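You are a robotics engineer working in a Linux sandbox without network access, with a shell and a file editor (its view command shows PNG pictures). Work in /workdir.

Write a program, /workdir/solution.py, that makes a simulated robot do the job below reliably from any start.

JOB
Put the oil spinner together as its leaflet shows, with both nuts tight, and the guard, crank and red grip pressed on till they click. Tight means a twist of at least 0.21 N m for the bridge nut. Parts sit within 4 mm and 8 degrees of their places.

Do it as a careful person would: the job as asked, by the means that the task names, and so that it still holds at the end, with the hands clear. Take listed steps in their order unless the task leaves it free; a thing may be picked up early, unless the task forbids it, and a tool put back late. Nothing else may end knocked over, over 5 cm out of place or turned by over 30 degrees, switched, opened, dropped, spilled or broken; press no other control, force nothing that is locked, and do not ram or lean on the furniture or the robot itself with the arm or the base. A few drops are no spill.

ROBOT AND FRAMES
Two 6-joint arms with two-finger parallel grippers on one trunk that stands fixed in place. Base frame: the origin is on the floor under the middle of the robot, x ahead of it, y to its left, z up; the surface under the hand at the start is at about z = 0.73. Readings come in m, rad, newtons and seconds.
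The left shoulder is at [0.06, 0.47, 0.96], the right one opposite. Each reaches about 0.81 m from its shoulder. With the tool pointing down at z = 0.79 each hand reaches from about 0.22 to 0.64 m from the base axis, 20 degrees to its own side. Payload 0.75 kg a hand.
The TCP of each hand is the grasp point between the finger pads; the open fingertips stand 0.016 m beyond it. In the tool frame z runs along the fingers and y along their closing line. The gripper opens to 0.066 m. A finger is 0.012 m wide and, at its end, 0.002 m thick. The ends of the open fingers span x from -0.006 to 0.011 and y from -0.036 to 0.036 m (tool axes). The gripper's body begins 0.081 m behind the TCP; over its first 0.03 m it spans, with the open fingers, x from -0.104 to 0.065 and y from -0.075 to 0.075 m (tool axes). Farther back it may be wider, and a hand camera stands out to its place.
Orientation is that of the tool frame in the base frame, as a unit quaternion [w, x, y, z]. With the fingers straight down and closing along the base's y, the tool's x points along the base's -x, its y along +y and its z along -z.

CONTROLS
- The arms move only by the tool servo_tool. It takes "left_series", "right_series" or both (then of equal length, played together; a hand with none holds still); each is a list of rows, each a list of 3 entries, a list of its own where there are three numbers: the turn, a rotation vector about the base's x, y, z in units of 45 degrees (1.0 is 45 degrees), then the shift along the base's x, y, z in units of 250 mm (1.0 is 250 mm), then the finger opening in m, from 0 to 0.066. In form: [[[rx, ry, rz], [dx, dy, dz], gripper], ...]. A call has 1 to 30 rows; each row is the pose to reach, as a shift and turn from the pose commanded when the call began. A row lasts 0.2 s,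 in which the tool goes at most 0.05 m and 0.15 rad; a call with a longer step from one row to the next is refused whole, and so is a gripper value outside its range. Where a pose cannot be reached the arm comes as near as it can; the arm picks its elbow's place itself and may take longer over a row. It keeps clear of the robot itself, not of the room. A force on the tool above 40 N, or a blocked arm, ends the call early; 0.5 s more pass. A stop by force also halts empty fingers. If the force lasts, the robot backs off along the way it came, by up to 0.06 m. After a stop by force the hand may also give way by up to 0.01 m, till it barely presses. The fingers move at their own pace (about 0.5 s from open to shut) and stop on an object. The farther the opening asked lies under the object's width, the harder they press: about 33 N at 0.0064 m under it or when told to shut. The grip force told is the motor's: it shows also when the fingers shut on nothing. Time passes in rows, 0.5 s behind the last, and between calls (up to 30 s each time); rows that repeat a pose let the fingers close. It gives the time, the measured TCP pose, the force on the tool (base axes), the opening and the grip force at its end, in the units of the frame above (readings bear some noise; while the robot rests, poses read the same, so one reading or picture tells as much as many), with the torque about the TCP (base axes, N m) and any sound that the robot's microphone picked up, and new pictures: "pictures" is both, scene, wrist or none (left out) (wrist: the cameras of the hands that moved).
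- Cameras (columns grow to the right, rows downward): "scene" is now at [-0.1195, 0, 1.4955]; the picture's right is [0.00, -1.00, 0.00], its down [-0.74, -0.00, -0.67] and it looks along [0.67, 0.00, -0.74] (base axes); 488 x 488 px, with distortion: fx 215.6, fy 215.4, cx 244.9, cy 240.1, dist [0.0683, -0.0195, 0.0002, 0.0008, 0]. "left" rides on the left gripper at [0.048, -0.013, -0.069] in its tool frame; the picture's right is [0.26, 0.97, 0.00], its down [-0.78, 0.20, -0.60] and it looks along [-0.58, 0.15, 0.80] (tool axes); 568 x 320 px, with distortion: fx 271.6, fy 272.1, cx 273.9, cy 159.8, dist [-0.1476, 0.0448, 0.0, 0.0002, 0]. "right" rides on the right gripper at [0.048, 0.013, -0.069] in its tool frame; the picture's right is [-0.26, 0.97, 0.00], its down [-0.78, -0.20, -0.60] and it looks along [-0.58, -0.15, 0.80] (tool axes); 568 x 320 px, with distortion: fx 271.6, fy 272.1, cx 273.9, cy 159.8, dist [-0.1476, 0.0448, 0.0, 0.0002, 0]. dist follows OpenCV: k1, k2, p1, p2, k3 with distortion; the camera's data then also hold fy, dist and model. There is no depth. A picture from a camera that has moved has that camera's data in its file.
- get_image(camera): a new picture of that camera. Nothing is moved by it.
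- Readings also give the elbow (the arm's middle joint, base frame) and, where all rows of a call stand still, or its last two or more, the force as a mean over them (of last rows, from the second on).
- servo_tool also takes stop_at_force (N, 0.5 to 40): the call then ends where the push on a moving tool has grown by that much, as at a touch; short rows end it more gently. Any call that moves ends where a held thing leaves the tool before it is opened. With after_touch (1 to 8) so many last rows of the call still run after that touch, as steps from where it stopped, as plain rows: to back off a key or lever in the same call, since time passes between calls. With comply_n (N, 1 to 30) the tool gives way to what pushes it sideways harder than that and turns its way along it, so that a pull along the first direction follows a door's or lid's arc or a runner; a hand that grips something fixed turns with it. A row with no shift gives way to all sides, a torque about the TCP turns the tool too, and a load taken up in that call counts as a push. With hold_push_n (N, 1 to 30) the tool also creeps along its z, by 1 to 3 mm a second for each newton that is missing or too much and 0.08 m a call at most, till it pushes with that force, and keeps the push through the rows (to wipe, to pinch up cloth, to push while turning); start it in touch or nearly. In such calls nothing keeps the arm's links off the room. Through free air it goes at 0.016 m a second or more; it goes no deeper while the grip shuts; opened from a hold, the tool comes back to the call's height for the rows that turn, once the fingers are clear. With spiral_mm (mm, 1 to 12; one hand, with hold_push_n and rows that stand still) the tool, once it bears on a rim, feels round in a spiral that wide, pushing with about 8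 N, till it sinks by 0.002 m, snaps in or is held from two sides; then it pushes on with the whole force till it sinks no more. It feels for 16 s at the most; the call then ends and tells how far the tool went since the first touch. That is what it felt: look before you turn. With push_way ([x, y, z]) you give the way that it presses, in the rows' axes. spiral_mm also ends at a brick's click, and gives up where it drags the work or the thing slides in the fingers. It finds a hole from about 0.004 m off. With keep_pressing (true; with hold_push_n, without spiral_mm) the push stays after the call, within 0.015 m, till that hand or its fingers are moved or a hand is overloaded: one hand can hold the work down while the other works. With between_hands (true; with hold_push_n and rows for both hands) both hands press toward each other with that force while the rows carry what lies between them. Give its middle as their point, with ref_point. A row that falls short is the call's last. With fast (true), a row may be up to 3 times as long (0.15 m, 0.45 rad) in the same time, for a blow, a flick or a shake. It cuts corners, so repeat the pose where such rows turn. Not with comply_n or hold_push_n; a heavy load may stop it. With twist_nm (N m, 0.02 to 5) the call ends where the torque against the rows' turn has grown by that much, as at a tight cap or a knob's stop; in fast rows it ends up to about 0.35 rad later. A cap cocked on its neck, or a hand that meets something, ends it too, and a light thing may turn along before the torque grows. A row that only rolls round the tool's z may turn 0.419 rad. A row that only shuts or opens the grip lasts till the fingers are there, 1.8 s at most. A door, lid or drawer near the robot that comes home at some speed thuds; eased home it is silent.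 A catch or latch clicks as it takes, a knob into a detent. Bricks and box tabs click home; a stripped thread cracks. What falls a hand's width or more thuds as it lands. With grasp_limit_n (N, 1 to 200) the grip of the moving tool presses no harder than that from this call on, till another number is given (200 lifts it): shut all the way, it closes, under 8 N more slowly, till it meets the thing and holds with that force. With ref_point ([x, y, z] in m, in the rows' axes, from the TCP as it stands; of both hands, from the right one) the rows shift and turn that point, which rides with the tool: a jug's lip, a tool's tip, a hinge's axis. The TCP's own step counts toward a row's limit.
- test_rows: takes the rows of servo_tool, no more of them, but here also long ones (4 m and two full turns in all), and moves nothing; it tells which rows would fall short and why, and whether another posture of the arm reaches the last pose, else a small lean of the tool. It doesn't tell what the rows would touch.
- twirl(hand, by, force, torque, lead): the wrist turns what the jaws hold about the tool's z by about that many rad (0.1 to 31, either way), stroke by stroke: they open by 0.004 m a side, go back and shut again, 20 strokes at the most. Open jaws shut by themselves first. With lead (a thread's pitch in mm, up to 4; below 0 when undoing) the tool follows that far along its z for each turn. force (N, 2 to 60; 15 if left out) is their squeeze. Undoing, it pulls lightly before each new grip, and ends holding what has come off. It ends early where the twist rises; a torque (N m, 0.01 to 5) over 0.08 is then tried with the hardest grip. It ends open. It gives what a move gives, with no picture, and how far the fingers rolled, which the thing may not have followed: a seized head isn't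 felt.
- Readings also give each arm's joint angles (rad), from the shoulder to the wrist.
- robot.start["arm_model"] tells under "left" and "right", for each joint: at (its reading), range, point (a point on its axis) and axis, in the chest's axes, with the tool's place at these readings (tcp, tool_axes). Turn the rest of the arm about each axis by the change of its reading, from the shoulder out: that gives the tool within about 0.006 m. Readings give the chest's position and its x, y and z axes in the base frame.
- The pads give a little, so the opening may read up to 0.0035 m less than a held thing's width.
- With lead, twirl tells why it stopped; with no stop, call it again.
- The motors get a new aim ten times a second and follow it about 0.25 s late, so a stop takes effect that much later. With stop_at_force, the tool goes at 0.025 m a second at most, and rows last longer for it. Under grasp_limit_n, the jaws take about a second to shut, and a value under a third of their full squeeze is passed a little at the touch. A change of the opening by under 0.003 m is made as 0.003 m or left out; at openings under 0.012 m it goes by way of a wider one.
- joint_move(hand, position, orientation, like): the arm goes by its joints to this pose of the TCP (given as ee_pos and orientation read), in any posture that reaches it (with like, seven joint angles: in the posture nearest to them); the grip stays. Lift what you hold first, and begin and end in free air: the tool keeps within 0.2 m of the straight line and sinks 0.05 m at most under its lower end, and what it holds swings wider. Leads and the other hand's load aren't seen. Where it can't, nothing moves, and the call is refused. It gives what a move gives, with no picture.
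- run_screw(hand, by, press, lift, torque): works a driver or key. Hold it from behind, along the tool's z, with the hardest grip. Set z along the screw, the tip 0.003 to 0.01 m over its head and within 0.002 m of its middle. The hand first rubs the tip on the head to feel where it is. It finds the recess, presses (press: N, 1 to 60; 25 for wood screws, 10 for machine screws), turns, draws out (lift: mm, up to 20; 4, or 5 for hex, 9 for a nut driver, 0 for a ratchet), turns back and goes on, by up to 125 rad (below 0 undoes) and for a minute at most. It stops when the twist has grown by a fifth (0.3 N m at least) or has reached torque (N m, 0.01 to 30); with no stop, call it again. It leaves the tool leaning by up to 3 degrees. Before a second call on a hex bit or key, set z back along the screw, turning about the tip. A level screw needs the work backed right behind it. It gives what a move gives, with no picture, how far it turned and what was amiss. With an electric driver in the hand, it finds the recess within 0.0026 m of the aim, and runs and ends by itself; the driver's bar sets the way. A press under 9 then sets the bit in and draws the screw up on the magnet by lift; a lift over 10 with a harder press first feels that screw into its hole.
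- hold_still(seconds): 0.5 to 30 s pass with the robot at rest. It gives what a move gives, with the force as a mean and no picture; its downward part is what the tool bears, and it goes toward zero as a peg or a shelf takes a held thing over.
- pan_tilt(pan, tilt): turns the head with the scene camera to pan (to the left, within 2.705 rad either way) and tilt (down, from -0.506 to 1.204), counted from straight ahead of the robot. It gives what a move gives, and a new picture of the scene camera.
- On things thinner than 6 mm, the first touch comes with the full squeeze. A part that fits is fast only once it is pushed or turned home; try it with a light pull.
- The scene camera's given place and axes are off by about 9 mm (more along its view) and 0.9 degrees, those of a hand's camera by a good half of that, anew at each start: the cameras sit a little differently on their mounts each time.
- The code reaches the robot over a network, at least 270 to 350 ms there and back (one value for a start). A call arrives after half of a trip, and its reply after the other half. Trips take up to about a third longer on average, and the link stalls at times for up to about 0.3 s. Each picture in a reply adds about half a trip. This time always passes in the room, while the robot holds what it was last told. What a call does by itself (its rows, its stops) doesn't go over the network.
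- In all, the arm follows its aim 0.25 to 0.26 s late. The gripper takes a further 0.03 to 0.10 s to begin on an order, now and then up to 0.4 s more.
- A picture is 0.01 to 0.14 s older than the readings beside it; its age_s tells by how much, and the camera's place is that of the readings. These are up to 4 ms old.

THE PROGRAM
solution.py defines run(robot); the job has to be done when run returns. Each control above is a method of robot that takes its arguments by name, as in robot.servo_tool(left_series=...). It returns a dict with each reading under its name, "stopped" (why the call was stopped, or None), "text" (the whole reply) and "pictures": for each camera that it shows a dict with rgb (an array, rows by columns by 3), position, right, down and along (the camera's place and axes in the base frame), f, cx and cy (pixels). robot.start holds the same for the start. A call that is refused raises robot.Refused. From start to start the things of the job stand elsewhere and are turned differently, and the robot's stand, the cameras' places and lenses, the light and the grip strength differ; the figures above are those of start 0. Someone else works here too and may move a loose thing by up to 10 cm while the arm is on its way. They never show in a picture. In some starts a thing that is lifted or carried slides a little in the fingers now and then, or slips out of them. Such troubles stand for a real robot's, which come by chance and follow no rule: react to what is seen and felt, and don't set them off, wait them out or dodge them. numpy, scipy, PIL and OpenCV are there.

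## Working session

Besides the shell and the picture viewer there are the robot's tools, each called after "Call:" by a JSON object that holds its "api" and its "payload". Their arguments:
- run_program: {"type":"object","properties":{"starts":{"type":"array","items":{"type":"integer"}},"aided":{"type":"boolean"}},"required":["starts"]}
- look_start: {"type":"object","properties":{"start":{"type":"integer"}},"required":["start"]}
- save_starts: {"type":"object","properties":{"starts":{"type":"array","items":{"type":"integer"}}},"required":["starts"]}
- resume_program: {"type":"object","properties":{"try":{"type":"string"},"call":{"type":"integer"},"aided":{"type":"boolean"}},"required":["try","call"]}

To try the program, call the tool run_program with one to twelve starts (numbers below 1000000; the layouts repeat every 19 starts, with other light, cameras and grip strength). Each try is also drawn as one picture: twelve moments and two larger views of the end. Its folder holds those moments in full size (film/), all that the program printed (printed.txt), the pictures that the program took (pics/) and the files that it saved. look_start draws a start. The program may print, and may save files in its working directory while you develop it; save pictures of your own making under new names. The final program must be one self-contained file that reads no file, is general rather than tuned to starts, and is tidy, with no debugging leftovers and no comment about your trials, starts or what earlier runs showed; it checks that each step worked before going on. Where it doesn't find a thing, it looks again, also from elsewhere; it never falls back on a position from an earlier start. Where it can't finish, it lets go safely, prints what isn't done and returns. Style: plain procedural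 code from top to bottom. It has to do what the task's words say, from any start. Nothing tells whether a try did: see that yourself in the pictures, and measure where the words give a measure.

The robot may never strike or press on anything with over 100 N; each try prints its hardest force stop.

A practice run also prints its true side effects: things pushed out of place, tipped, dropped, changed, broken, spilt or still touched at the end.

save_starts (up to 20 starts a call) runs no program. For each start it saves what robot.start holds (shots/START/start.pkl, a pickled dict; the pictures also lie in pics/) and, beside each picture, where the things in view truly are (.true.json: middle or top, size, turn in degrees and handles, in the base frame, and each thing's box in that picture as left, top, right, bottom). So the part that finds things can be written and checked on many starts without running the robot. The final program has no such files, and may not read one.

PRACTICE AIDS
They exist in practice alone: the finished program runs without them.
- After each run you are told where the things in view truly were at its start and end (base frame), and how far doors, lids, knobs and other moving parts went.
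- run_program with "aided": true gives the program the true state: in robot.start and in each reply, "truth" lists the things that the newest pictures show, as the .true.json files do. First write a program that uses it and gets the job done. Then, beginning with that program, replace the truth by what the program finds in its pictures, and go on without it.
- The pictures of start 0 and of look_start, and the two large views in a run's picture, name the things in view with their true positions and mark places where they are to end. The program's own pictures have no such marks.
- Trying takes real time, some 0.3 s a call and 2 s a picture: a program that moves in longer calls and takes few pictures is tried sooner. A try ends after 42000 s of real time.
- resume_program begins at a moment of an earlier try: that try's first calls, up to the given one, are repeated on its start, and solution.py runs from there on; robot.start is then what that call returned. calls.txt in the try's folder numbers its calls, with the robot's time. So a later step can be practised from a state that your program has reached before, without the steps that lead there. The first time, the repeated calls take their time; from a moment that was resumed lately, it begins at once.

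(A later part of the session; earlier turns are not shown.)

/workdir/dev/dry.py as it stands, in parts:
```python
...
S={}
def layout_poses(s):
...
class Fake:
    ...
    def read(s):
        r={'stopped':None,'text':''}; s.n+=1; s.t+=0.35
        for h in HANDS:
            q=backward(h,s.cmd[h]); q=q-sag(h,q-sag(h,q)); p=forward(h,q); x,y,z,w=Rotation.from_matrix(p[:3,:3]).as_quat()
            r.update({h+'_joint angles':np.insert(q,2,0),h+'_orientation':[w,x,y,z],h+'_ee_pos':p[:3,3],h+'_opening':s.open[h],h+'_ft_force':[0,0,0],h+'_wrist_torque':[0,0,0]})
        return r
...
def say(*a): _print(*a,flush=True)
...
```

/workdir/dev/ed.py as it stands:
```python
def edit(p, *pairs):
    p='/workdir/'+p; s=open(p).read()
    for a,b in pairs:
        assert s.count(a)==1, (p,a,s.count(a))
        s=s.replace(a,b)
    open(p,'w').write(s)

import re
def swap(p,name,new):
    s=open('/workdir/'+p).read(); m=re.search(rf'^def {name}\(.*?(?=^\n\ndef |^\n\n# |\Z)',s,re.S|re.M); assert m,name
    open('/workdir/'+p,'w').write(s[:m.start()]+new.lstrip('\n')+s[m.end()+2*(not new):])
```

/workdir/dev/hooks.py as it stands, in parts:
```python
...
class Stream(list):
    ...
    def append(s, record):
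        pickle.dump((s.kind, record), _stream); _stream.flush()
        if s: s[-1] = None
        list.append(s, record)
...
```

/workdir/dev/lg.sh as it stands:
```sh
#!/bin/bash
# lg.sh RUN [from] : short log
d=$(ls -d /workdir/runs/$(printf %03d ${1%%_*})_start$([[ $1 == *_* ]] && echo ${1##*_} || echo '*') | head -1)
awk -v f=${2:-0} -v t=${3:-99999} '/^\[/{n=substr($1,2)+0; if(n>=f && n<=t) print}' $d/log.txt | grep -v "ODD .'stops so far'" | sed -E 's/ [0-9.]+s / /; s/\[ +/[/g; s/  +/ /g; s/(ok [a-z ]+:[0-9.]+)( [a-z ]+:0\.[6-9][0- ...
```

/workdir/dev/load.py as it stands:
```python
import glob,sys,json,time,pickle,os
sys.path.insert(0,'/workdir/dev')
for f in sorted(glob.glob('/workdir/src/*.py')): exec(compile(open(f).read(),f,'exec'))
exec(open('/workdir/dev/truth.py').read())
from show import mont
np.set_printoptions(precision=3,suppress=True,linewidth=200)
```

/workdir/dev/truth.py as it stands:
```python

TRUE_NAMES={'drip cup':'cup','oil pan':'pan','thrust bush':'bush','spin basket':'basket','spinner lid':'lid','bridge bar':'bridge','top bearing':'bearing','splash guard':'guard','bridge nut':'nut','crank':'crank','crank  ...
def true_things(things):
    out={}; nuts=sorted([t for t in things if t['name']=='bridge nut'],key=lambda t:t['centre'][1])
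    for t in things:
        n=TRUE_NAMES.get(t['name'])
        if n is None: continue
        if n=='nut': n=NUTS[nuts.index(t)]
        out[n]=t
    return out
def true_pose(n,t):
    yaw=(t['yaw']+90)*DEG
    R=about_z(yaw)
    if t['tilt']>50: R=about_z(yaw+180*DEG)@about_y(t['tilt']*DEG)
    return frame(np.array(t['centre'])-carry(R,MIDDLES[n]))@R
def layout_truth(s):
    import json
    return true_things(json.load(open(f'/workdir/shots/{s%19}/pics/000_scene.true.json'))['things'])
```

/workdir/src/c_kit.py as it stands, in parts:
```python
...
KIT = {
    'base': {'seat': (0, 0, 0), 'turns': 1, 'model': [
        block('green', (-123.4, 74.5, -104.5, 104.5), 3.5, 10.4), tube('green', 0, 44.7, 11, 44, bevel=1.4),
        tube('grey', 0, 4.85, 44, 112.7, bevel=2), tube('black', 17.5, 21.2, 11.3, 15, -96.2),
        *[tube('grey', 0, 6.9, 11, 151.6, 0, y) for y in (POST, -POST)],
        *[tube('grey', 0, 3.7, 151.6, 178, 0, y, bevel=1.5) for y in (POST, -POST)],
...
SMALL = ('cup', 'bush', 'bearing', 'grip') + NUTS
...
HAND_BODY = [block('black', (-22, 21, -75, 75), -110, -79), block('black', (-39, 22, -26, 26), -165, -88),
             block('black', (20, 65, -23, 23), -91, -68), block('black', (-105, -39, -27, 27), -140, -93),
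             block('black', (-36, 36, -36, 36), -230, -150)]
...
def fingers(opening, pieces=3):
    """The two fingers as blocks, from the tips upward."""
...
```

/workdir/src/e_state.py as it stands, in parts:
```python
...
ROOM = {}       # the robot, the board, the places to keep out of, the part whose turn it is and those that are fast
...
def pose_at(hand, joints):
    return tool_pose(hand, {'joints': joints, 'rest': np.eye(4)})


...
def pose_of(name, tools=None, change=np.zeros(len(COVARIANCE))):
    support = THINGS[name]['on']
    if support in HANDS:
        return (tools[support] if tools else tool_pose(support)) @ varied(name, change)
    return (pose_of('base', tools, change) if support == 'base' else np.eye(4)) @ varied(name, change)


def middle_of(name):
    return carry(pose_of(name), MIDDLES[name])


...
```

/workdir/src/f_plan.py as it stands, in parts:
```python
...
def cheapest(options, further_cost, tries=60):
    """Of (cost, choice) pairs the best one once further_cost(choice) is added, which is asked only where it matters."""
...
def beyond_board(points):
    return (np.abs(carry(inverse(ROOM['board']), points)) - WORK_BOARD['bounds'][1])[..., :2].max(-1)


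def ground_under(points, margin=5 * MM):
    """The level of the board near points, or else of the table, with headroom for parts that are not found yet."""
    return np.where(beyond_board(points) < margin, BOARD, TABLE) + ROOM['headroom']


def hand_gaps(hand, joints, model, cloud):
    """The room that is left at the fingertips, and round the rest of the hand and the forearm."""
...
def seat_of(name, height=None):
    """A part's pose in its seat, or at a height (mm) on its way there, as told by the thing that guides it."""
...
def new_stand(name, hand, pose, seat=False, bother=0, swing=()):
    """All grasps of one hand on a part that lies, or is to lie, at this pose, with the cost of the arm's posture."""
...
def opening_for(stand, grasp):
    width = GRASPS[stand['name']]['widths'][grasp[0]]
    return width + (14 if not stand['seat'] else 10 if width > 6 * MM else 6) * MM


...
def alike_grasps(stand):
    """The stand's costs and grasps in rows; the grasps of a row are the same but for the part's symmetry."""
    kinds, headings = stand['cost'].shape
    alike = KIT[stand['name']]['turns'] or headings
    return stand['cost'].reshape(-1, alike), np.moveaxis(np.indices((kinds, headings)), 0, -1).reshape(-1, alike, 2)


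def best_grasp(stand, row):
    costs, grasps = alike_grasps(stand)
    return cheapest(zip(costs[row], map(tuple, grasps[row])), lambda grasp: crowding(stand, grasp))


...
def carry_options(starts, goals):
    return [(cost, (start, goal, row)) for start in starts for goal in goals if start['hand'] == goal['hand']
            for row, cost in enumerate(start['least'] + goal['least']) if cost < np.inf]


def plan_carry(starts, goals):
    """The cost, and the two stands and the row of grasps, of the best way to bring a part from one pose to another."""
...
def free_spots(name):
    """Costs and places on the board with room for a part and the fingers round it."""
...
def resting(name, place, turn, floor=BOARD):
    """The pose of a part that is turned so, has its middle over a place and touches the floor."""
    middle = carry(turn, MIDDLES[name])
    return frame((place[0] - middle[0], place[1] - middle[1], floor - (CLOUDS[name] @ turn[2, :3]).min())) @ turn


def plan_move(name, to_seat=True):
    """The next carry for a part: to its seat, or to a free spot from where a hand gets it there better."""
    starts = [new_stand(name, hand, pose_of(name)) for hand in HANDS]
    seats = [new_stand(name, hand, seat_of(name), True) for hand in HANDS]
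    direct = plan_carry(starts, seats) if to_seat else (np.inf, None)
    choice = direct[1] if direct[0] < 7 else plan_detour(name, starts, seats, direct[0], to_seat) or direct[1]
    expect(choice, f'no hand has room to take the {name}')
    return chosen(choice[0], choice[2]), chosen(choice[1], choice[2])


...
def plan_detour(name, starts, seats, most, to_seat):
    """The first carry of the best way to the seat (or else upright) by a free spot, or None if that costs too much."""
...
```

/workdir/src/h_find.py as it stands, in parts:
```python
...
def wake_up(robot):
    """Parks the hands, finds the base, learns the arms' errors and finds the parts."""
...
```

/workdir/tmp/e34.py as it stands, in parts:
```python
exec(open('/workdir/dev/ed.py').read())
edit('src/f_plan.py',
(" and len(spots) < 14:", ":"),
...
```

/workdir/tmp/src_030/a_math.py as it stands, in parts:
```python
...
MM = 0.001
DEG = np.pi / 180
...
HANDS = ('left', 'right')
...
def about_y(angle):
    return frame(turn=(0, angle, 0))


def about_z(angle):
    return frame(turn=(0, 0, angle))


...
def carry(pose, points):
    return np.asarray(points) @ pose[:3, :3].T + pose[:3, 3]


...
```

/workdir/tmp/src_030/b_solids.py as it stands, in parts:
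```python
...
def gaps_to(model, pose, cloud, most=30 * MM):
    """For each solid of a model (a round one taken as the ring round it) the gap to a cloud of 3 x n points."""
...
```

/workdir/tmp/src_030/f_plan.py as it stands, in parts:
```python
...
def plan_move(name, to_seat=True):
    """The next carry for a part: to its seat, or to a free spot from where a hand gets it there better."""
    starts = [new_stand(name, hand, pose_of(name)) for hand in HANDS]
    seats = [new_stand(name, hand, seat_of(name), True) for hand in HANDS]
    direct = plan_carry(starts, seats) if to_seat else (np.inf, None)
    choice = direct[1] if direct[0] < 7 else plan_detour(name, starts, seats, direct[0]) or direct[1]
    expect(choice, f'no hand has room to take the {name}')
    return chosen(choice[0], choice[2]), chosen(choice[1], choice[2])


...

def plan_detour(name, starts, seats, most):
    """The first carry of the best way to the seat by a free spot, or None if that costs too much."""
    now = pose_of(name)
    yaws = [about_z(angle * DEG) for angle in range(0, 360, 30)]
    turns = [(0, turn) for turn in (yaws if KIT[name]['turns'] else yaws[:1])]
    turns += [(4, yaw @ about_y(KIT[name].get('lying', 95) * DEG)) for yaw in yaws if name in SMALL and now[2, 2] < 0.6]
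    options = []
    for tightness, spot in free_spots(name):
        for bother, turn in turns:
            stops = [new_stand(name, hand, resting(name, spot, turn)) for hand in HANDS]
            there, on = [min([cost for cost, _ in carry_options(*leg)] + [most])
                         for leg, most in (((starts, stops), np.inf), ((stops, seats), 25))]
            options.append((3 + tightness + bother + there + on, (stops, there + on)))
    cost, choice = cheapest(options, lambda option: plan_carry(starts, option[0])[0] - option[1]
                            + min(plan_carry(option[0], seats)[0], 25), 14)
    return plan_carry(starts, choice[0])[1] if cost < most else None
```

```bash
cd /workdir && cat src/i_skills.py
```

```text
# ---------------------------------------------------------------- handling the parts

SLIDE = ((4, 0, 4), (1, 12, 1))     # mm and degrees by which a part may slide in the fingers
SHOVE = ((12, 12, 0), (0, 0, 8))    # the same for a thing that is pushed on the table
PITCH = 1.25                        # mm that a nut sinks in one turn
TIGHT = 0.21                        # N m
CLEAR_OF_ROBOT = 0.257              # x from which on the hand can close along x


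def still_held(name):
    hand = THINGS[name]['on']
    return hand in HANDS and abs(ARMS[hand]['opening'] - ARMS[hand]['width'] + 1 * MM) < 4.5 * MM


def height_of(name):
    """In mm over the foot of the spindle."""
    return KIT[name]['seat'][2] + (pose_of(name) - seat_of(name))[2, 3] / MM


def threaded_on(name, highest):
    """Whether a part stands upright over its place, no higher than so many mm."""
    off = inverse(seat_of(name, height_of(name))) @ pose_of(name)
    return (np.hypot(*off[:2, 3]) < 3.5 * MM and off[2, 2] > np.cos((13 if 'top' in KIT[name] else 7) * DEG)
            and KIT[name]['seat'][2] - 3.5 < height_of(name) < highest)


def in_seat(name):
    """Whether a part sits in its place, or on the way there if it has yet to be fastened."""
    seat = KIT[name]['seat'][2]
    return threaded_on(name, 3 + (seat if name in ROOM['fast'] else KIT[name].get('loose', seat)))


def reach_for(stand):
    """Brings the open fingers round a part, looking at it on the way."""
    name, hand, place = stand['name'], stand['hand'], middle_of(stand['name'])
    hold = inverse(pose_of(name)) @ stand['tool']

    def check(view, jump=None):
        seen = observe([view], [name], 0.5, jump)
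        expect(seen and np.linalg.norm(middle_of(name) - place) < 9 * MM, f'the {name} is not where it was')

    make_room(hand)
    heading = bearing_of((stand['tool'] @ ARMS[hand]['mount'])[:3, 2])
    doubt(name, (2, 2, 0), (0, 0, 2))
    check(look_at(hand, place, 0.14 + SIZES[name], 55, heading), SHOVE)
    travel(hand, joints_for(hand, backed_off(pose_of(name) @ hold)), stand['opening'])
    ARMS[hand]['at work'] = stand
    check(hand_view(hand), SHOVE)
    settle(hand, backed_off(pose_of(name) @ hold), 3 * MM)
    glide(hand, raised(pose_of(name) @ hold, 4 * MM), 14 * MM)
    check(hand_view(hand))
    settle(hand, pose_of(name) @ hold)
    return hold


def take(stand):
    name, hand = stand['name'], stand['hand']
    hold = reach_for(stand)
    held = inverse(tool_pose(hand)) @ pose_of(name)
    set_grip(hand, 0, grasp_limit_n=200)
    ARMS[hand]['width'] = stand['width']
    believe(name, hand, frame((0, -carry(held @ hold, PAD)[1], 0)) @ held, (1, 0.5, 1), (1.5, 4, 1.5))
    expect(lift(name), f'the {name} sticks')
    expect(seen_in_hand(name), f'the {name} did not come along')


def draw_up(name, height):
    """Straightens the held part and draws it up its guide, with no more than a light pull; tells whether it came."""
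    hand = THINGS[name]['on']
    for _ in range(3):
        pose, foot = pose_of(name), THINGS[name]['pose'][:3, 3]
        turn = turn_onto(pose[:3, 2], UP)
        upright = nudged(tool_pose(hand), turn=turn, pivot=pose[:3, 3])
        goal = raised(upright, (height - height_of(name)) * MM)
        steer(hand, raised(upright, np.linalg.norm(turn) * SIZES[name] + 1 * MM), -2, foot, False)
        if feed(hand, goal, foot, 1 * MM, 6, -1) < 3 * MM:
            return True
        doubt(name, (1, 0, 1), (1, 2, 1))
        if not seen_in_hand(name):
            break
    return False


def lift(name):
    off = inverse(seat_of(name)) @ pose_of(name)
    if np.hypot(*off[:2, 3]) < 12 * MM and off[2, 2] > np.cos(20 * DEG):
        return draw_up(name, KIT[name]['gates'][0] + 15)
    glide(THINGS[name]['on'], raised(tool_pose(THINGS[name]['on']), 30 * MM))
    return True


def seen_in_hand(name):
    doubt(name, (0.5, 0, 0.5), (0.3, 1.5, 0.3))
    return still_held(name) and observe([hand_view(THINGS[name]['on'])], [name], 0.42, SLIDE)


def tool_for(stand, target):
    """The tool pose next to the planned one that gives the held part a pose, or one that looks the same."""
    held, turns = THINGS[stand['name']]['pose'], KIT[stand['name']]['turns']
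    part = stand['tool'] @ held
    part = nudged(part, target[:3, 3] - part[:3, 3], turn_onto(part[:3, 2], target[:3, 2]))
    if turns:
        part = part @ about_z(wrapped(turns * bearing_of(part[:3, :3].T @ target[:3, 0])) / turns)
    return part @ inverse(held)


def free_hands():
    """Opens the hands that are at work, no wider than there is room for, and backs them off."""
    for hand, arm in ARMS.items():
        if arm['at work']:
            ease(hand)
            set_grip(hand, arm['at work']['opening'])
            arm['at work'] = None
            glide(hand, backed_off(tool_pose(hand)))


def let_go(stand):
    """Leaves the held part on the base or the table."""
    name = stand['name']
    if stand['seat']:
        believe(name, 'base', inverse(pose_of('base')) @ pose_of(name), 1.2, 1.5)
    else:
        lay_down(name, pose_of(name))
    free_hands()


def put_down(stand):
    """Carries the held part to a free spot and lowers it till it touches."""
    name, hand = stand['name'], stand['hand']
    make_room(hand)
    travel(hand, joints_for(hand, tool_for(stand, raised(stand['pose'], 20 * MM))))
    if seen_in_hand(name):
        glide(hand, tool_for(stand, raised(stand['pose'], 8 * MM)))
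    feed(hand, tool_for(stand, raised(stand['pose'], -1.5 * MM)), slack=3 * MM, most=0)
    let_go(stand)
    expect(observe([hand_view(hand)], [name]), f'the {name} did not stay where it was put')


def draw_bridge_clear():
    """Beside the robot's edge the open hand has no room, so the shut fingertips draw the bridge away by its hole."""
    hand = nearer_hand(middle_of('bridge'))

    def in_hole(height):
        return frame(pose_of('bridge')[:3, 3] + UP * height * MM, UP * np.pi) @ about_y(168 * DEG) @ frame(-FINGERTIP)

    make_room(hand)
    travel(hand, joints_for(hand, in_hole(45)), WIDE)
    expect(observe([hand_view(hand)], ['bridge'], 0.6, SHOVE), 'the bridge is not where it was')
    ARMS[hand]['at work'] = {'opening': 0}
    set_grip(hand, 0)
    glide(hand, in_hole(18))
    settle(hand, in_hole(16), 1 * MM)
    feed(hand, in_hole(5.5), most=0)
    # The fingertips rise on the way, or they would pin the bridge to the board.
    steer(hand, frame((CLEAR_OF_ROBOT + 18 * MM - middle_of('bridge')[0], 0, 0)) @ in_hole(8.5), free=False)
    went = carry(tool_pose(hand), FINGERTIP) - middle_of('bridge')
    lay_down('bridge', frame(went * (1, 1, 0)) @ pose_of('bridge'), 4)
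    free_hands()
    set_grip(hand, WIDE)
    expect(observe([hand_view(hand)], ['bridge'], 0.6, SHOVE), 'the bridge did not come along')


def watch(name):
    """Both cameras tell how a part stands to what is built so far."""
    names = [name, 'base'] + [each for each in things_on('base') if each != name]
    jump = SLIDE if THINGS[name]['on'] in HANDS else (3, 4)
    views = [hand_view(hand) for hand in HANDS if not parked(hand)]
    for guide in KIT[name].get('guides', ()):
        doubt(guide, (0.2, 0.2, 0), (0.3, 0.3, 1.5))
    expect(observe(views, names, 0.42, jump), f'the {name} is not to be seen at the base')
    if KIT[name]['turns'] == 1:
        observe_turn(views, name, 25)
        observe(views, names, 0.42)


def lend_an_eye(stand, target, distance, slope, heading=None):
    """Brings the free hand's camera to bear on a place, out of the way of the hand at work."""
    hand = stand['hand']
    ARMS[hand]['claims'] = [pose_at(hand, joints) for joints in stand['postures']]
    viewpoint = plan_viewpoint(OTHER[hand], target, distance, slope * DEG, heading)
    ARMS[hand]['claims'] = []
    travel(OTHER[hand], viewpoint, WIDE)


def bring_over(stand):
    """Carries the held part over its seat, where the other hand's camera sees it from the side."""
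    name, hand = stand['name'], stand['hand']
    gate = KIT[name]['gates'][0]
    make_room(hand)
    travel(hand, joints_for(hand, tool_for(stand, seat_of(name, gate + 14))))
    lend_an_eye(stand, seat_of(name, gate)[:3, 3], 0.15 + 0.7 * SIZES[name], 22)
    doubt(name, (1, 0, 1), (0.5, 3, 0.5))
    doubt('base', (1, 1, 0), (0, 0, 0.5))
    watch(name)
    glide(hand, tool_for(stand, seat_of(name, gate + 6)))


def pass_gate(stand, gate):
    """Lowers the held part through a gate. Where it catches, it is lifted and tried a little aside, or turned."""
    name, hand = stand['name'], stand['hand']
    first = gate == KIT[name]['gates'][0]
    keyed = KIT[name]['turns'] > 0 and not first
    for x, y in ((0, 0), (0, 0), (1, 0), (-1, 0), (0, 1), (0, -1)):
        foot = THINGS[name]['pose'][:3, 3]
        settle(hand, tool_for(stand, seat_of(name, gate + 5)), 1.4 * MM, foot, first)
        doubt(name, (0.3, 0, 0.3), (0.3, 1, 0.3))
        watch(name)
        aside = about_z((x + 2 * y) * 1.6 * DEG) if keyed else frame((1.5 * x * MM, 1.5 * y * MM, 0))
        settle(hand, tool_for(stand, seat_of(name, gate + 3) @ aside), 0.6 * MM, foot, first)
        slack = (0.3 + 1.5 * abs(x + y)) * MM
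        feed(hand, tool_for(stand, seat_of(name, gate - 5) @ aside), foot, slack, 6 if first else 3)
        doubt(name, (0.5, 0, 0.5), (0.5, 1.5, 0.5))
        watch(name)
        if threaded_on(name, gate - 2.5 - keyed * np.hypot(*pose_of(name)[:2, 2]) * SIZES[name] / MM / 2):
            return
        if name in ROOM['fast'] or not draw_up(name, gate + 5):
            break
    raise RuntimeError(f'the {name} does not go on')


def slide_on(stand):
    name, hand = stand['name'], stand['hand']
    gates = KIT[name]['gates']
    for gate, end in zip(gates, [gate + 5 for gate in gates[1:]] + [KIT[name]['seat'][2] - 0.5]):
        if name == 'pan' and gate == gates[-1]:
            lend_an_eye(stand, carry(pose_of(name), (-80 * MM, 0, 0)), 0.18, 40, 0)
        pass_gate(stand, gate)
        feed(hand, tool_for(stand, seat_of(name, end)), THINGS[name]['pose'][:3, 3], 0.8 * MM)


def press_home(name, hands, point):
    """Pushes down with one hand or two, harder step by step, till the part clicks."""
    starts = {hand: tool_pose(hand) for hand in hands}
    for push in range(6, 36, 4):
        for hand in hands:
            if name not in ROOM['fast'] and ARMS[hand]['force'][2] < 30:
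                sunk = miss(hand, starts[hand], point)[0][2]
                steer(hand, raised(starts[hand], sunk - 1.2 * MM), push / len(hands), point)


def press_top(name):
    """Pushes a part down to its seat with the fingertips on its top, where they cannot slip as a grip would."""
    top, opening = np.array(KIT[name]['top']) * MM
    options = [((lean / 40) ** 2, frame(UP * top, UP * heading * DEG) @ about_y((180 - lean) * DEG) @ frame(-FINGER_CORNER))
               for lean in range(10, 61, 5) for heading in range(0, 360, 15)]
    plans = {hand: plan_touch(name, hand, options, opening) for hand in HANDS}
    hand = min(HANDS, key=lambda each: plans[each][0])
    expect(plans[hand][0] < np.inf, f'no hand has room to press the {name}')

    def over(pose, height):
        return frame(carry(pose, UP * top) + UP * (height * MM - top), seat_of(name)[:3, :3]) @ plans[hand][1]

    make_room(hand)
    travel(hand, joints_for(hand, over(pose_of(name), 25)), WIDE)
    watch(name)
    ARMS[hand]['at work'] = {'opening': opening}
    set_grip(hand, opening)
    glide(hand, over(pose_of(name), 8), 10 * MM)
    settle(hand, over(pose_of(name), 5), 0.8 * MM, FINGER_CORNER)
    feed(hand, over(pose_of(name), -1), FINGER_CORNER, 0, 3)
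    feed(hand, over(seat_of(name), -2), FINGER_CORNER, 0.5 * MM, 6 if name in CLICKING else 24)
    if name in CLICKING:
        press_home(name, [hand], FINGER_CORNER)
    free_hands()


def rim_pose(hand):
    """The tool pose, in the frame of the guard's seat, that lays the shut fingers' edges on its rim beside a post."""
    side = np.sign(SHOULDER[hand][1])
    options = [((azimuth - 90) / 10 + (60 - lean) / 10 + abs(swing) / 60,
                about_z(side * azimuth * DEG) @ frame((66.4 * MM, 0, 66 * MM), UP * (180 + swing) * DEG)
                @ about_y((180 - lean) * DEG) @ frame(-FINGER_EDGE))
               for azimuth in range(90, 123, 4) for lean in range(30, 66, 5) for swing in range(-50, 51, 10)]
    cost, tool = plan_touch('guard', hand, options, 0)
    expect(cost < np.inf, f'the {hand} hand has no room to press the guard')
    return tool


def press_guard():
    """Clicks the guard onto the pan with both hands, since a push on one side only tips it."""
    tools = {hand: rim_pose(hand) for hand in HANDS}
    for hand in HANDS:
        travel(hand, joints_for(hand, raised(seat_of('guard') @ tools[hand], 15 * MM)), 0)
        ARMS[hand]['at work'] = {'opening': 0}
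    watch('guard')
    for hand in HANDS:
        settle(hand, raised(seat_of('guard') @ tools[hand], 6 * MM), 1.2 * MM)
        feed(hand, raised(seat_of('guard') @ tools[hand], -3 * MM), FINGER_EDGE, 1 * MM, 0)
    press_home('guard', HANDS, FINGER_EDGE)
    for hand in HANDS:
        steer(hand, tool_pose(hand), 5, FINGER_EDGE)
    for hand in HANDS:
        ease(hand)
    free_hands()


def swing_to(stand, swing, last, push=0, **options):
    """Takes the fingers round a nut to one pose of their swing, and returns the twist on the hand there."""
    name, hand = stand['name'], stand['hand']
    poses = seat_of(name, max(height_of(name), KIT[name]['seat'][2])) @ swing
    first = np.argmin(np.linalg.norm(poses - tool_pose(hand), axis=(1, 2)))
    way = np.linspace(last, first, max(abs(last - first), 1), endpoint=False).round().astype(int)[::-1]
    follow(hand, list(poses[way]), push, **options)
    return ARMS[hand]['torque'][2]


def screw_down(stand):
    """Turns a nut down in long strokes and then in short ones, feeling the twist step by step once it grows.

    The grip is so light that it slips on the tight nut and spares the thread.
    """
    name, hand, seat = stand['name'], stand['hand'], KIT[stand['name']]['seat'][2]
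    swing, squeeze, turned, twist = plan_swing(stand), 20, 0, 0
    short = range(len(swing))[max(len(swing) // 2 - 4, 0):][:9]
    swing_to(stand, swing, short[0])
    idling = np.mean([swing_to(stand, swing, k) for k in short[2:]])
    for count in range(70):
        stiff = twist > TIGHT / 2
        stroke = short if stiff or height_of(name) < seat + 2.2 else range(len(swing))
        swing_to(stand, swing, stroke[0], opening=stand['opening'])
        if count % 3 == 0 or stiff:
            doubt(name, (0.2, 0.2, 1), 0.3)
            doubt('base', (1, 1, 0), (0, 0, 0.5))
            expect(observe([hand_view(hand)], [name, 'base', 'bridge', 'lid']), f'the {name} has left its stud')
        settle(hand, seat_of(name, max(height_of(name), seat)) @ swing[stroke[0]], 1.5 * MM)
        twist = 0
        for k in stroke[1:] if stiff else stroke[-1:]:
            twist = max(twist, swing_to(stand, swing, k, 2, opening=0, grasp_limit_n=squeeze) - idling)
            if stiff and twist > 1.5 * TIGHT:
                return
        turns = (len(stroke) - 1) * 7.5 / 360
        turned, squeeze = turned + turns, min(squeeze + 5 * (stiff and twist > 0.8 * TIGHT), 40)
        THINGS[name]['pose'] = raised(THINGS[name]['pose'], -np.clip(height_of(name) - seat, 0, PITCH * turns) * MM)
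        expect(turned < 9, f'the {name} does not come tight')
    raise RuntimeError(f'the {name} is not down yet')


def put_on(stand):
    bring_over(stand)
    slide_on(stand)
    if stand['name'] in ('crank', 'grip'):
        press_home(stand['name'], [stand['hand']], PAD)
    let_go(stand)
    watch(stand['name'])


def fasten(name):
    """Screws down or presses home a part that sits loose in its place. One that does not click has to be seen home."""
    if name in NUTS:
        stand = plan_hold(name)
        reach_for(stand)
        screw_down(stand)
        free_hands()
    elif name == 'guard':
        press_guard()
    else:
        press_top(name)
    if name in CLICKING:
        watch(name)
    else:
        expect(inspect(name, view_base(name)), f'the {name} is not to be seen at the base')
        expect(threaded_on(name, KIT[name]['seat'][2] + 1.8), f'the {name} is not home')
        ROOM['fast'].add(name)


def view_base(name):
    """Pictures of a part's place from both sides, after learning from them where the base stands now."""
    built = ['base'] + [each for each in things_on('base') if each != name]
    views = [look_at(hand, carry(seat_of(name), MIDDLES[name]), 0.2 + SIZES[name], 40) for hand in HANDS]
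    doubt('base', (2, 2, 0), (0, 0, 1))
    expect(observe(views, built, 0.55, SHOVE) or observe(views, built, 0.45, 3 * np.array(SHOVE)),
           'the base is not where it was')
    return views


def inspect(name, views):
    """Tells whether the pictures show a part on the base, in its place or on the way there."""
    best = (-np.inf, None)
    heights = np.linspace(KIT[name]['seat'][2], KIT[name]['gates'][-1] - 4, 4)
    for pose in [pose_of(name)] + [seat_of(name, height) for height in heights]:
        believe(name, 'base', inverse(pose_of('base')) @ pose, 3, 4)
        trial = weigh(views, [name])
        if merit(trial) > best[0]:
            best = (merit(trial), varied(name, trial['change']))
    believe(name, 'base', best[1], 1, 1.5)
    if KIT[name]['turns'] == 1:
        observe_turn(views, name, 180)
    return observe(views, [name, 'base'] + [each for each in things_on('base') if each != name], 0.58)


def recover(name):
    """After a mishap, gets the hands clear of a part and finds it again."""
    if name in THINGS and still_held(name) and not (name in ROOM['fast'] or in_seat(name)) and lift(name):
        hand = THINGS[name]['on']
        put_down(plan_set_down(name, hand, ARMS[hand]['at work']['row']))
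    if name in THINGS:
        ROOM['last seen'] = pose_of(name)
        del THINGS[name]
    free_hands()
    on_base = inverse(pose_of('base')) @ ROOM['last seen']
    views = view_base(name)
    if np.hypot(*(on_base[:2, 3] / MM - KIT[name]['seat'][:2])) < 40:
        believe(name, 'base', on_base, 1, 1)
        if inspect(name, views) or name in ROOM['fast']:
            return
    search(name, carry(ROOM['last seen'], MIDDLES[name]))


def install(name, to_seat=True):
    """Works on a part till it is seen in its place and is fast there (or, if not to_seat, stands upright)."""
    ROOM['part'], mishap = name if to_seat else None, None
    for arm in ARMS.values():
        arm['troubles'] = []
    for _ in range(14):
        try:
            if mishap:
                recover(name)
                mishap = None
            elif name in ROOM['fast'] or (not to_seat and pose_of(name)[2, 2] > 0.99):
                return
            elif name == 'bridge' and middle_of(name)[0] < CLEAR_OF_ROBOT:
                draw_bridge_clear()
            elif not in_seat(name):
                start, goal = plan_move(name, to_seat)
                take(start)
                ARMS[goal['hand']]['at work'] = goal
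                (put_on if goal['seat'] else put_down)(goal)
            elif name in FASTENED:
                fasten(name)
            else:
                return
        except Exception as error:
            mishap = str(error)
            print(f'{name}: {mishap}; looking again')
            for arm in ARMS.values():
                arm['troubles'].append(arm['goal'])
    raise RuntimeError(mishap or f'the {name} does not go home')
```

```bash
cd /workdir && cat > tmp/dd.py <<'EOF'
import sys
L=int(sys.argv[1]); sys.argv=sys.argv[:1]
__name__='x'
exec(open('/workdir/dev/dry.py').read())
np.set_printoptions(precision=1,suppress=True,linewidth=200)
S['s']=L; S['true']=layout_poses(L); S['sw']=[]; r=Fake()
for n in KIT:
    if n not in S['true']: S['true'][n]=resting(n,S['true']['base'][:2,3]+(-.1,-.33),np.eye(4))
wake_up(r)
name='grip'
say('grip',middle_of(name)/MM, 'axis',pose_of(name)[:3,2],'beyond',beyond_board(middle_of(name))/MM)
starts=[new_stand(name,h,pose_of(name)) for h in HANDS]; seats=[new_stand(name,h,seat_of(name),True) for h in HANDS]
for st in starts+seats:
    a=st['least'].copy()
    st['least']=np.array([best_grasp(st,row)[0] for row in range(len(st['least']))])
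    say(st['hand'],st['seat'],[(row//72,(row%72)*5-180,round(a[row],1),round(c,1)) for row,c in enumerate(st['least']) if a[row]<np.inf])
for t,sp in free_spots(name):
    pose=resting(name,sp,np.eye(4)); stands=[new_stand(name,h,pose) for h in HANDS]
    c=plan_carry(starts,stands); o=plan_carry(stands,seats)
    say(f'spot {sp/MM} t{t:.1f} in {c[0]:.1f} on {o[0]:.1f}')
EOF
export OMP_NUM_THREADS=1; (python tmp/dd.py 2 | grep -v "far view" > tmp/o1.txt &  python tmp/dd.py 6 | grep -v "far view" > tmp/o2.txt; wait); sed 's/np.float64//g' tmp/o1.txt tmp/o2.txt
```

```text
grip [ 586. -299.  749.] axis [0.6 0.8 0.1] beyond -87.4500000000001
left False []
right False [(0, -130, (1.1), (2.6)), (0, -125, (1.0), (1.0)), (0, -120, (0.9), (0.9)), (0, -115, (0.7), (0.7)), (0, -110, (0.6), (0.6)), (0, -105, (0.6), (0.6)), (0, -100, (0.5), (0.5)), (0, -95, (0.5), (0.5)), (0, -90, (0.6), (0.6)), (0, -85, (0.7), (0.7)), (0, -80, (0.9), (1.2)), (0, -75, (1.4), (2.7)), (0, -70, (2.1), (inf)), (0, -65, (5.6), (inf)), (0, 70, (1.9), (inf)), (0, 75, (1.1), (2.7)), (0, 80, (0.5), (1.0)), (0, 85, (0.2), (0.3)), (0, 90, (0.1), (0.1)), (0, 95, (0.1), (0.1)), (0, 100, (0.1), (0.1)), (0, 105, (0.2), (0.2)), (0, 110, (0.4), (0.4)), (0, 115, (0.5), (0.6)), (0, 120, (0.8), (0.8)), (0, 125, (1.1), (1.2)), (0, 130, (1.3), (inf)), (0, 135, (1.6), (inf)), (0, 140, (1.9), (inf)), (1, -130, (3.6), (6.8)), (1, -125, (3.5), (4.0)), (1, -120, (3.4), (3.9)), (1, -115, (3.2), (3.7)), (1, -110, (3.1), (3.5)), (1, -105, (3.0), (3.4)), (1, -100, (3.0), (3.2)), (1, -95, (3.0), (3.1)), (1, -90, (3.0), (3.0)), (1, -85, (3.1), (3.1)), (1, -80, (3.3), (3.3)), (1, -75, (3.5), (3.9)), (1, -70, (4.0), (5.8)), (1, -65, (4.8), (inf)), (1, 65, (4.6), (inf)), (1, 70, (3.7), (inf)), (1, 75, (3.0), (3.8)), (1, 80, (2.8), (2.9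)), (1, 85, (2.6), (2.6)), (1, 90, (2.6), (2.6)), (1, 95, (2.6), (2.8)), (1, 100, (2.7), (3.0)), (1, 105, (2.7), (3.2)), (1, 110, (2.9), (3.5)), (1, 115, (3.1), (3.8)), (1, 120, (3.4), (4.1)), (1, 125, (3.6), (4.7)), (1, 130, (3.8), (inf)), (1, 135, (4.1), (inf)), (1, 140, (4.4), (inf))]
left True [(0, -70, (2.3), (2.3)), (0, -65, (2.2), (2.2)), (0, -60, (2.0), (2.0)), (0, -55, (2.0), (2.0)), (0, -50, (2.7), (2.7)), (0, 50, (2.1), (2.1)), (0, 55, (1.5), (1.5)), (0, 60, (1.7), (1.7)), (0, 65, (2.0), (2.0)), (0, 70, (2.3), (2.3)), (1, -70, (4.9), (4.9)), (1, -65, (4.7), (4.7)), (1, -60, (4.4), (4.4)), (1, -55, (4.4), (4.4)), (1, -50, (4.8), (4.8)), (1, -45, (6.9), (6.9)), (1, 50, (4.2), (4.2)), (1, 55, (4.0), (4.0)), (1, 60, (4.2), (4.2)), (1, 65, (4.5), (4.6)), (1, 70, (4.9), (4.9))]
right True [(0, -70, (2.8), (2.8)), (0, -65, (2.9), (2.9)), (0, -60, (2.9), (2.9)), (0, -55, (4.6), (4.6)), (0, 55, (4.6), (4.6)), (0, 60, (2.4), (2.4)), (0, 65, (2.7), (2.7)), (0, 70, (2.7), (2.8)), (1, -70, (5.4), (5.4)), (1, -65, (5.3), (5.3)), (1, -60, (5.3), (5.3)), (1, -55, (6.3), (6.3)), (1, 55, (6.0), (6.0)), (1, 60, (4.9), (5.0)), (1, 65, (5.2), (5.4)), (1, 70, (5.3), (5.3))]
spot [598.5 230.  738. ] t0.0 in inf on inf
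spot [ 618.5 -310.   738. ] t0.0 in inf on 4.7
spot [ 518.5 -300.   738. ] t0.1 in inf on 4.7
spot [398.5 390.  738. ] t0.0 in inf on 3.3
spot [ 388.5 -300.   738. ] t0.2 in inf on 4.6
spot [508.5 320.  738. ] t0.2 in inf on 3.2
spot [608.5 410.  738. ] t0.6 in inf on 3.2
spot [ 428.5 -370.   738. ] t0.8 in inf on 4.4
spot [ 588.5 -380.   738. ] t0.8 in inf on 4.6
spot [468.5 420.  738. ] t0.8 in inf on 3.2
spot [ 488.5 -120.   738. ] t1.2 in inf on 10.9
spot [498.5 160.  738. ] t1.2 in inf on 3.8
spot [ 648.5 -120.   738. ] t1.3 in inf on 8.0
spot [648.5 320.  738. ] t1.3 in inf on 3.6
spot [368.5 320.  738. ] t1.5 in inf on 3.3
spot [ 368.5 -120.   738. ] t2.3 in inf on 3.6
spot [ 648.5 -240.   738. ] t2.2 in inf on 4.8
spot [368.5 150.  738. ] t2.5 in inf on 3.2
spot [658.5 150.  738. ] t2.8 in inf on inf
grip [ 645. -258.  741.] axis [-0.3 -1.   0.1] beyond 21.55000000000004
left False []
right False [(0, -105, (3.9), (inf)), (0, -100, (2.8), (inf)), (0, -95, (2.1), (inf)), (0, -90, (1.6), (inf)), (0, -85, (1.1), (inf)), (0, -80, (0.9), (inf)), (0, -75, (0.9), (inf)), (0, -70, (0.8), (inf)), (0, -65, (0.8), (inf)), (0, -60, (0.8), (inf)), (0, -55, (1.0), (inf)), (0, -50, (1.2), (inf)), (0, -45, (1.4), (inf)), (0, -40, (1.7), (inf)), (0, -35, (2.1), (inf)), (0, -30, (2.6), (inf)), (0, 40, (1.5), (inf)), (0, 45, (1.3), (inf)), (0, 50, (1.1), (inf)), (0, 55, (1.0), (inf)), (0, 60, (0.9), (inf)), (0, 65, (0.9), (inf)), (0, 70, (0.9), (inf)), (0, 75, (1.1), (inf)), (0, 80, (1.3), (inf)), (0, 85, (1.4), (inf)), (0, 90, (1.8), (inf)), (0, 95, (2.5), (inf)), (0, 100, (3.0), (inf)), (0, 105, (4.3), (inf)), (1, -100, (6.2), (inf)), (1, -95, (5.1), (inf)), (1, -90, (4.5), (inf)), (1, -85, (4.1), (inf)), (1, -80, (3.7), (inf)), (1, -75, (3.5), (inf)), (1, -70, (3.5), (inf)), (1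, -65, (3.5), (inf)), (1, -60, (3.5), (inf)), (1, -55, (3.6), (inf)), (1, -50, (3.8), (inf)), (1, -45, (4.0), (inf)), (1, -40, (4.4), (inf)), (1, -35, (4.7), (inf)), (1, -30, (5.4), (inf)), (1, 40, (4.2), (inf)), (1, 45, (3.9), (inf)), (1, 50, (3.7), (inf)), (1, 55, (3.6), (inf)), (1, 60, (3.6), (inf)), (1, 65, (3.6), (inf)), (1, 70, (3.7), (inf)), (1, 75, (3.8), (inf)), (1, 80, (4.0), (inf)), (1, 85, (4.3), (inf)), (1, 90, (5.0), (inf)), (1, 95, (5.4), (inf)), (1, 100, (6.7), (inf))]
left True [(0, -70, (2.3), (2.3)), (0, -65, (2.0), (2.0)), (0, -60, (1.8), (1.8)), (0, -55, (1.5), (1.5)), (0, -50, (1.4), (1.4)), (0, -45, (1.2), (1.2)), (0, -40, (1.1), (1.1)), (0, -35, (1.2), (1.2)), (0, -30, (2.1), (2.1)), (0, 30, (1.5), (1.5)), (0, 35, (0.6), (0.6)), (0, 40, (0.6), (0.6)), (0, 45, (0.8), (0.8)), (0, 50, (1.1), (1.1)), (0, 55, (1.4), (1.4)), (0, 60, (1.7), (1.7)), (0, 65, (2.0), (2.0)), (0, 70, (2.3), (2.3)), (1, -70, (4.8), (4.8)), (1, -65, (4.5), (4.5)), (1, -60, (4.2), (4.2)), (1, -55, (4.0), (4.0)), (1, -50, (3.8), (3.8)), (1, -45, (3.7), (3.7)), (1, -40, (3.6), (3.6)), (1, -35, (3.6), (3.6)), (1, -30, (4.1), (4.1)), (1, -25, (6.5), (6.5)), (1, 30, (3.5), (3.5)), (1, 35, (3.0), (3.0)), (1, 40, (3.1), (3.1)), (1, 45, (3.4), (3.4)), (1, 50, (3.6), (3.6)), (1, 55, (3.9), (3.9)), (1, 60, (4.2), (4.2)), (1, 65, (4.5), (4.5)), (1, 70, (4.9), (4.9))]
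right True [(0, -70, (2.9), (2.9)), (0, -65, (2.7), (2.7)), (0, -60, (2.9), (2.9)), (0, -55, (4.4), (4.4)), (0, 55, (4.0), (4.0)), (0, 60, (2.3), (2.3)), (0, 65, (2.4), (2.4)), (0, 70, (2.9), (2.9)), (1, -70, (5.4), (5.4)), (1, -65, (5.2), (5.2)), (1, -60, (5.2), (5.2)), (1, -55, (6.3), (6.3)), (1, 55, (5.6), (5.6)), (1, 60, (4.8), (4.9)), (1, 65, (5.0), (5.0)), (1, 70, (5.4), (5.5))]
spot [ 438.4 -210.   738. ] t0.1 in inf on 4.7
spot [ 538.4 -280.   738. ] t0.0 in inf on 4.3
spot [538.4 290.  738. ] t0.0 in inf on inf
spot [448.4 390.  738. ] t0.0 in inf on 1.6
spot [348.4 440.  738. ] t0.0 in inf on 1.7
spot [448.4 -80.  738. ] t0.4 in inf on 1.6
spot [498.4 450.  738. ] t0.0 in inf on 1.5
spot [ 338.4 -300.   738. ] t0.3 in inf on 4.4
spot [368.4   0.  738. ] t0.6 in inf on 1.4
spot [458.4 220.  738. ] t0.8 in inf on 1.5
spot [ 328.4 -220.   738. ] t0.8 in inf on 4.5
spot [368.4  80.  738. ] t1.4 in inf on 1.5
spot [ 598.4 -330.   738. ] t1.3 in inf on 4.5
spot [ 598.4 -230.   738. ] t1.4 in inf on 4.5
spot [378.4 180.  738. ] t1.6 in inf on 1.5
spot [318.4 370.  738. ] t1.5 in inf on 1.7
spot [598.4 210.  738. ] t2.1 in inf on inf
spot [568.5 480.  738. ] t1.9 in inf on 1.4
spot [598.4 380.  738. ] t2.1 in inf on 1.5
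spot [318.4 -60.  738. ] t2.7 in inf on 1.3
spot [598.4 -70.  738. ] t2.7 in inf on 8.4
spot [ 488.4 -340.   738. ] t2.5 in inf on 4.5
spot [308.4 210.  738. ] t2.8 in inf on 1.6
```

```bash
cd /workdir && cat > tmp/e1.py <<'EOF'
exec(open('/workdir/dev/ed.py').read())
swap('src/f_plan.py','plan_detour','''def plan_detour(name, starts, seats, most):
    """The first carry of the best way to the seat by a free spot, or None if that costs too much.

    The part is stood upright there; one that is badly turned may be laid on its side first.
    """
    for stand in starts + seats:
        stand['least'] = np.array([best_grasp(stand, row)[0] for row in range(len(stand['least']))])

    def stops(spot, turn):
        return [new_stand(name, hand, resting(name, spot, turn)) for hand in HANDS]

    def rough(*leg):
        return min(carry_options(*leg), key=lambda option: option[0], default=(np.inf, None))

    def cost_of(way, planner):
        spot, turn, upright = way
        first = upright if turn[2, 2] > 0.9 else stops(spot, turn)
        cost = 3 + planner(starts, first)[0] + min(planner(upright, seats)[0], 18 + 10 * abs(spot[1]))
        return cost if first is upright else cost + 4 + min(planner(first, upright)[0], 20)

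    ways, yaws = [], [about_z(angle * DEG) for angle in range(0, 360, 30)]
    sideways = [yaw @ about_y(KIT[name].get('lying', 95) * DEG) for yaw in yaws if name in SMALL and pose_of(name)[2, 2] < 0.6]
    for tightness, spot in free_spots(name):
        for yaw in yaws[:None if KIT[name]['turns'] else 1]:
            upright = stops(spot, yaw)
            ways += [(tightness + cost_of(way, rough), way) for way in [(spot, turn, upright) for turn in [yaw] + sideways]]
    cost, way = cheapest(ways, lambda way: cost_of(way, plan_carry) - cost_of(way, rough), 30)
    return plan_carry(starts, stops(*way[:2]))[1] if cost < most else None
''')
edit('src/f_plan.py',("plan_detour(name, starts, seats, direct[0], to_seat)","plan_detour(name, starts, seats, direct[0])"))
EOF
python tmp/e1.py
cat >> tmp/dd.py <<'EOF'
st=starts[1] if np.isfinite(starts[1]['cost']).any() else starts[0]
costs,grasps=alike_grasps(st)
for row in range(0,72):
    k=np.argmin(costs[row])
    if costs[row,k]<np.inf:
        g=tuple(grasps[row,k]); model=fingers(opening_for(st,g))+HAND_BODY; out=[]
        for q in st['joints'][(slice(None),*g)]:
            pose=pose_at(st['hand'],q)
            out.append((np.array(hand_gaps(st['hand'],q,model,st['cloud']))/MM, (gaps_to(model,pose,ROOM['keep out'][1].T).min()/MM).round(1)))
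        say(row*5-180,out)
say('leaflet',ROOM['keep out'][1].min(0)/MM,ROOM['keep out'][1].max(0)/MM)
EOF
sed -i 's/^for t,sp in free_spots(name):/for t,sp in free_spots(name)[:0]:/; s/^    say(st\[.hand.\],st\[.seat.\]/    0 and say(st["hand"],st["seat"]/' tmp/dd.py
export OMP_NUM_THREADS=1; (python tmp/dd.py 8 | grep -v "far view" > tmp/o1.txt &  python tmp/dd.py 6 | grep -v "far view" > tmp/o2.txt; wait); sed 's/np.float64//g;s/array//g' tmp/o1.txt tmp/o2.txt
```

```text
grip [ 751. -392.  741.] axis [-0.2 -1.   0.1] beyond 77.54999999999993
-95 [(([-9.1, -1.8]), (30.0)), (([16.5, 30. ]), (30.0))]
-90 [(([-7.2,  9.9]), (30.0)), (([19.1, 30. ]), (30.0))]
-85 [(([-6.9, 11.2]), (30.0)), (([18.9, 30. ]), (30.0))]
-80 [(([-7. , 10.9]), (30.0)), (([18.7, 30. ]), (30.0))]
-75 [(([-7.3,  9.9]), (30.0)), (([18.4, 24.1]), (30.0))]
-70 [(([-7.6,  8.6]), (30.0)), (([18.2, 15.2]), (30.0))]
-65 [(([-7.8,  2.3]), (30.0)), (([17.9,  6.6]), (30.0))]
-60 [(([-8. , -3.8]), (30.0)), (([17.6, -0.8]), (30.0))]
-55 [(([-8.1, -7.7]), (30.0)), (([17.4, -1.4]), (30.0))]
60 [(([ -7.8, -20.4]), (30.0)), (([18.1,  0.1]), (30.0))]
65 [(([ -7.7, -13.4]), (30.0)), (([18.4,  9.6]), (30.0))]
70 [(([ -7.5, -10.4]), (30.0)), (([18.7, 17.6]), (30.0))]
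75 [(([-7.3, -4.3]), (30.0)), (([18.9, 26.9]), (30.0))]
80 [(([-7. , -0.5]), (30.0)), (([19.1, 30. ]), (30.0))]
85 [(([-6.9,  5.4]), (30.0)), (([19., 30.]), (30.0))]
90 [(([-7.2, 10.3]), (30.0)), (([18.9, 30. ]), (30.0))]
95 [(([-9.2, -0.8]), (30.0)), (([16.1, 30. ]), (30.0))]
leaflet [ 703.5 -194.   730. ] [ 900.4  234.  1000. ]
grip [ 645. -258.  741.] axis [-0.3 -1.   0.1] beyond 21.55000000000004
-105 [(([-13.2,  -3.1]), (21.1)), (([18.6, 30. ]), (30.0))]
-100 [(([-11. ,   6.7]), (20.0)), (([21.3, 30. ]), (30.0))]
-95 [(([-11.5,   8.5]), (29.5)), (([21.4, 30. ]), (30.0))]
-90 [(([-10.1,  18.2]), (23.9)), (([23.5, 30. ]), (30.0))]
-85 [(([-9.7, 19.8]), (30.0)), (([23.3, 30. ]), (30.0))]
-80 [(([-10.1,  18.8]), (30.0)), (([23.1, 30. ]), (30.0))]
-75 [(([-10.4,  17.5]), (30.0)), (([22.9, 30. ]), (30.0))]
-70 [(([-7.6, 23.2]), (30.0)), (([24.7, 30. ]), (30.0))]
-65 [(([-7.9, 21.4]), (30.0)), (([24.4, 30. ]), (30.0))]
-60 [(([-8.1, 19.4]), (30.0)), (([24., 30.]), (30.0))]
-55 [(([-8.2, 17.2]), (30.0)), (([23.6, 30. ]), (30.0))]
-50 [(([-8.3, 14.8]), (30.0)), (([23.1, 30. ]), (30.0))]
-45 [(([-8.3, 12.4]), (30.0)), (([22.6, 30. ]), (30.0))]
-40 [(([-8.2,  9.8]), (30.0)), (([22.1, 30. ]), (30.0))]
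-35 [(([-8.1,  1.8]), (30.0)), (([21.5, 27.1]), (30.0))]
-30 [(([-7.9, -6.7]), (30.0)), (([20.9, 14.9]), (30.0))]
40 [(([-7.8, -3.7]), (30.0)), (([ 23.2, -10.3]), (30.0))]
45 [(([-7.9, -2.1]), (30.0)), (([23.7,  1.3]), (30.0))]
50 [(([-7.9,  1.6]), (30.0)), (([24.2, 12.9]), (30.0))]
55 [(([-7.9, 13.6]), (30.0)), (([24.7, 24.7]), (30.0))]
60 [(([-7.8, 17.3]), (30.0)), (([25., 30.]), (30.0))]
65 [(([-7.7, 19.7]), (30.0)), (([25.4, 30. ]), (30.0))]
70 [(([-7.5, 22. ]), (30.0)), (([25.6, 30. ]), (30.0))]
75 [(([-7.2, 24. ]), (30.0)), (([25.8, 30. ]), (30.0))]
80 [(([-10. ,  18.4]), (30.0)), (([23.6, 30. ]), (30.0))]
85 [(([-9.7, 19.8]), (30.0)), (([23.6, 30. ]), (30.0))]
90 [(([-10.1,  18.7]), (30.0)), (([23.4, 30. ]), (30.0))]
95 [(([-11.6,   9.3]), (30.0)), (([21., 30.]), (30.0))]
100 [(([-11.1,   7.8]), (30.0)), (([20.7, 30. ]), (30.0))]
105 [(([-13.1,  -1.7]), (30.0)), (([18.1, 30. ]), (30.0))]
leaflet [ 653.4 -144.   730. ] [ 850.4  284.  1000. ]
```

```bash
cd /workdir && cat >> tmp/dd.py <<'EOF'
row=54; k=np.argmin(costs[row]); g=tuple(grasps[row,k]); model=fingers(opening_for(st,g))+HAND_BODY
q=st['joints'][(0,*g)]; pose=pose_at(st['hand'],q)
say(pose, gaps_to(model,pose,st['cloud'])/MM)
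corners = carry(pose, [solid['points'] for solid in model]); edges = np.linspace(corners[:, :4], corners[:, 4:], 6)
say((edges[...,2]-ground_under(edges)).min((0,2))/MM, edges[...,2].min((0,2))/MM, beyond_board(edges).min((0,2))/MM)
say(costs[row])
EOF
OMP_NUM_THREADS=1 python tmp/dd.py 8 | tail -9; cat src/b_solids.py | grep -n "def gaps_to" -A28
```

```text
90 [(array([-7.2, 10.3]), np.float64(30.0)), (array([18.9, 30. ]), np.float64(30.0))]
95 [(array([-9.2, -0.8]), np.float64(30.0)), (array([16.1, 30. ]), np.float64(30.0))]
leaflet [ 703.5 -194.   730. ] [ 900.4  234.  1000. ]
[[ 0.2  0.8  0.6  0.7]
 [ 1.  -0.1 -0.2 -0.4]
 [-0.1  0.6 -0.8  0.7]
 [ 0.   0.   0.   1. ]] [ 7.6  7.6 25.7 25.7 30.  30.  30.  30.  30.  11.8 30. ]
[18.4 -7.2 48.5 10.3 67.6 23.9 21.  59.2 50.1 75.7 98.9] [748.4 722.8 778.5 740.3 797.6 753.9 759.  797.2 780.1 805.7 836.9] [ 71.2  25.6  53.4   6.1  34.1  -9.  -52.  -48.5  -0.6   4.3 -86. ]
[inf inf inf inf 4.2 5.7 inf inf inf inf inf inf inf inf inf inf inf inf inf inf inf inf inf inf inf inf inf inf inf inf inf inf inf inf inf inf]
142:def gaps_to(model, pose, cloud, most=30 * MM):
143-    """For each solid of a model (a round one taken as the ring round it) the gap to a cloud of 3 x n points."""
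144-    bounds = np.array([solid['bounds'] for solid in model]) + [[-most], [most]]
145-    cloud = within(pose[:3, :3].T @ (cloud - pose[:3, 3:]), bounds[:, 0].min(0), bounds[:, 1].max(0))
146-    gaps = np.full(len(model), most)
147-    for k, solid in enumerate(model if cloud.size else ()):
148-        points = within(cloud, *bounds[k])
149-        if 'points' in solid:
150-            beyond = solid['normals'] @ points - solid['offsets'][:, None]
151-        else:
152-            (r0, z0), (r1, z1) = solid['corners'].min(0), solid['corners'].max(0)
153-            r = np.hypot(*(points[:2] - solid['at'][:2, None]))
154-            beyond = np.stack([r - r1, r0 - r, points[2] - z1, z0 - points[2]])
155-        gaps[k] = np.min(np.sqrt((np.maximum(beyond, 0) ** 2).sum(0)) + np.minimum(beyond.max(0), 0), initial=most)
156-    return gaps
```

```bash
cd /workdir && ls; ls runs 2>/dev/null | head -100; grep -n "def layout_truth" -A22 dev/load.py; cat dev/l.sh
```

```text
dev
pics
runs
shots
solution.py
src
start0
tmp
002_start1
003_start0
004_start0
005_start0
006_start0
006_start21
007_start21
008_start2
009_start2
010_start2
010_start8
011_start2
012_start2
013_start0
014_start0
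015_start0
016_start0
017_start0
018_start0
019_start0
020_start0
021_start0
022_start0
023_start0
024_start0
025_start0
026_start0
027_start12
027_start13
027_start18
027_start3
027_start4
027_start5
027_start7
027_start8
028_start38
028_start40
028_start42
028_start43
028_start45
028_start49
028_start50
028_start53
029_start38
029_start40
029_start42
029_start43
029_start45
029_start53
030_start57
030_start58
030_start59
030_start60
030_start63
030_start64
030_start69
030_start75
#!/bin/bash
# l.sh RUN from to : shortest log
/workdir/dev/lg.sh "$@" | grep -v "mark.*\(put_on\|bring\|take\)" | sed -E 's/ x2=[0-9]+//; s/( (cup|pan|bush|basket|guard|lid|bridge|base|right nut|left nut|bearing|crank):[0-9.]+)( (cup|pan|bush|basket|guard|lid|bridge|base|right nut|left nut|bearing|crank):[0-9.]+)+/\1/; s/strain/s/g' | cut -c1-150
```

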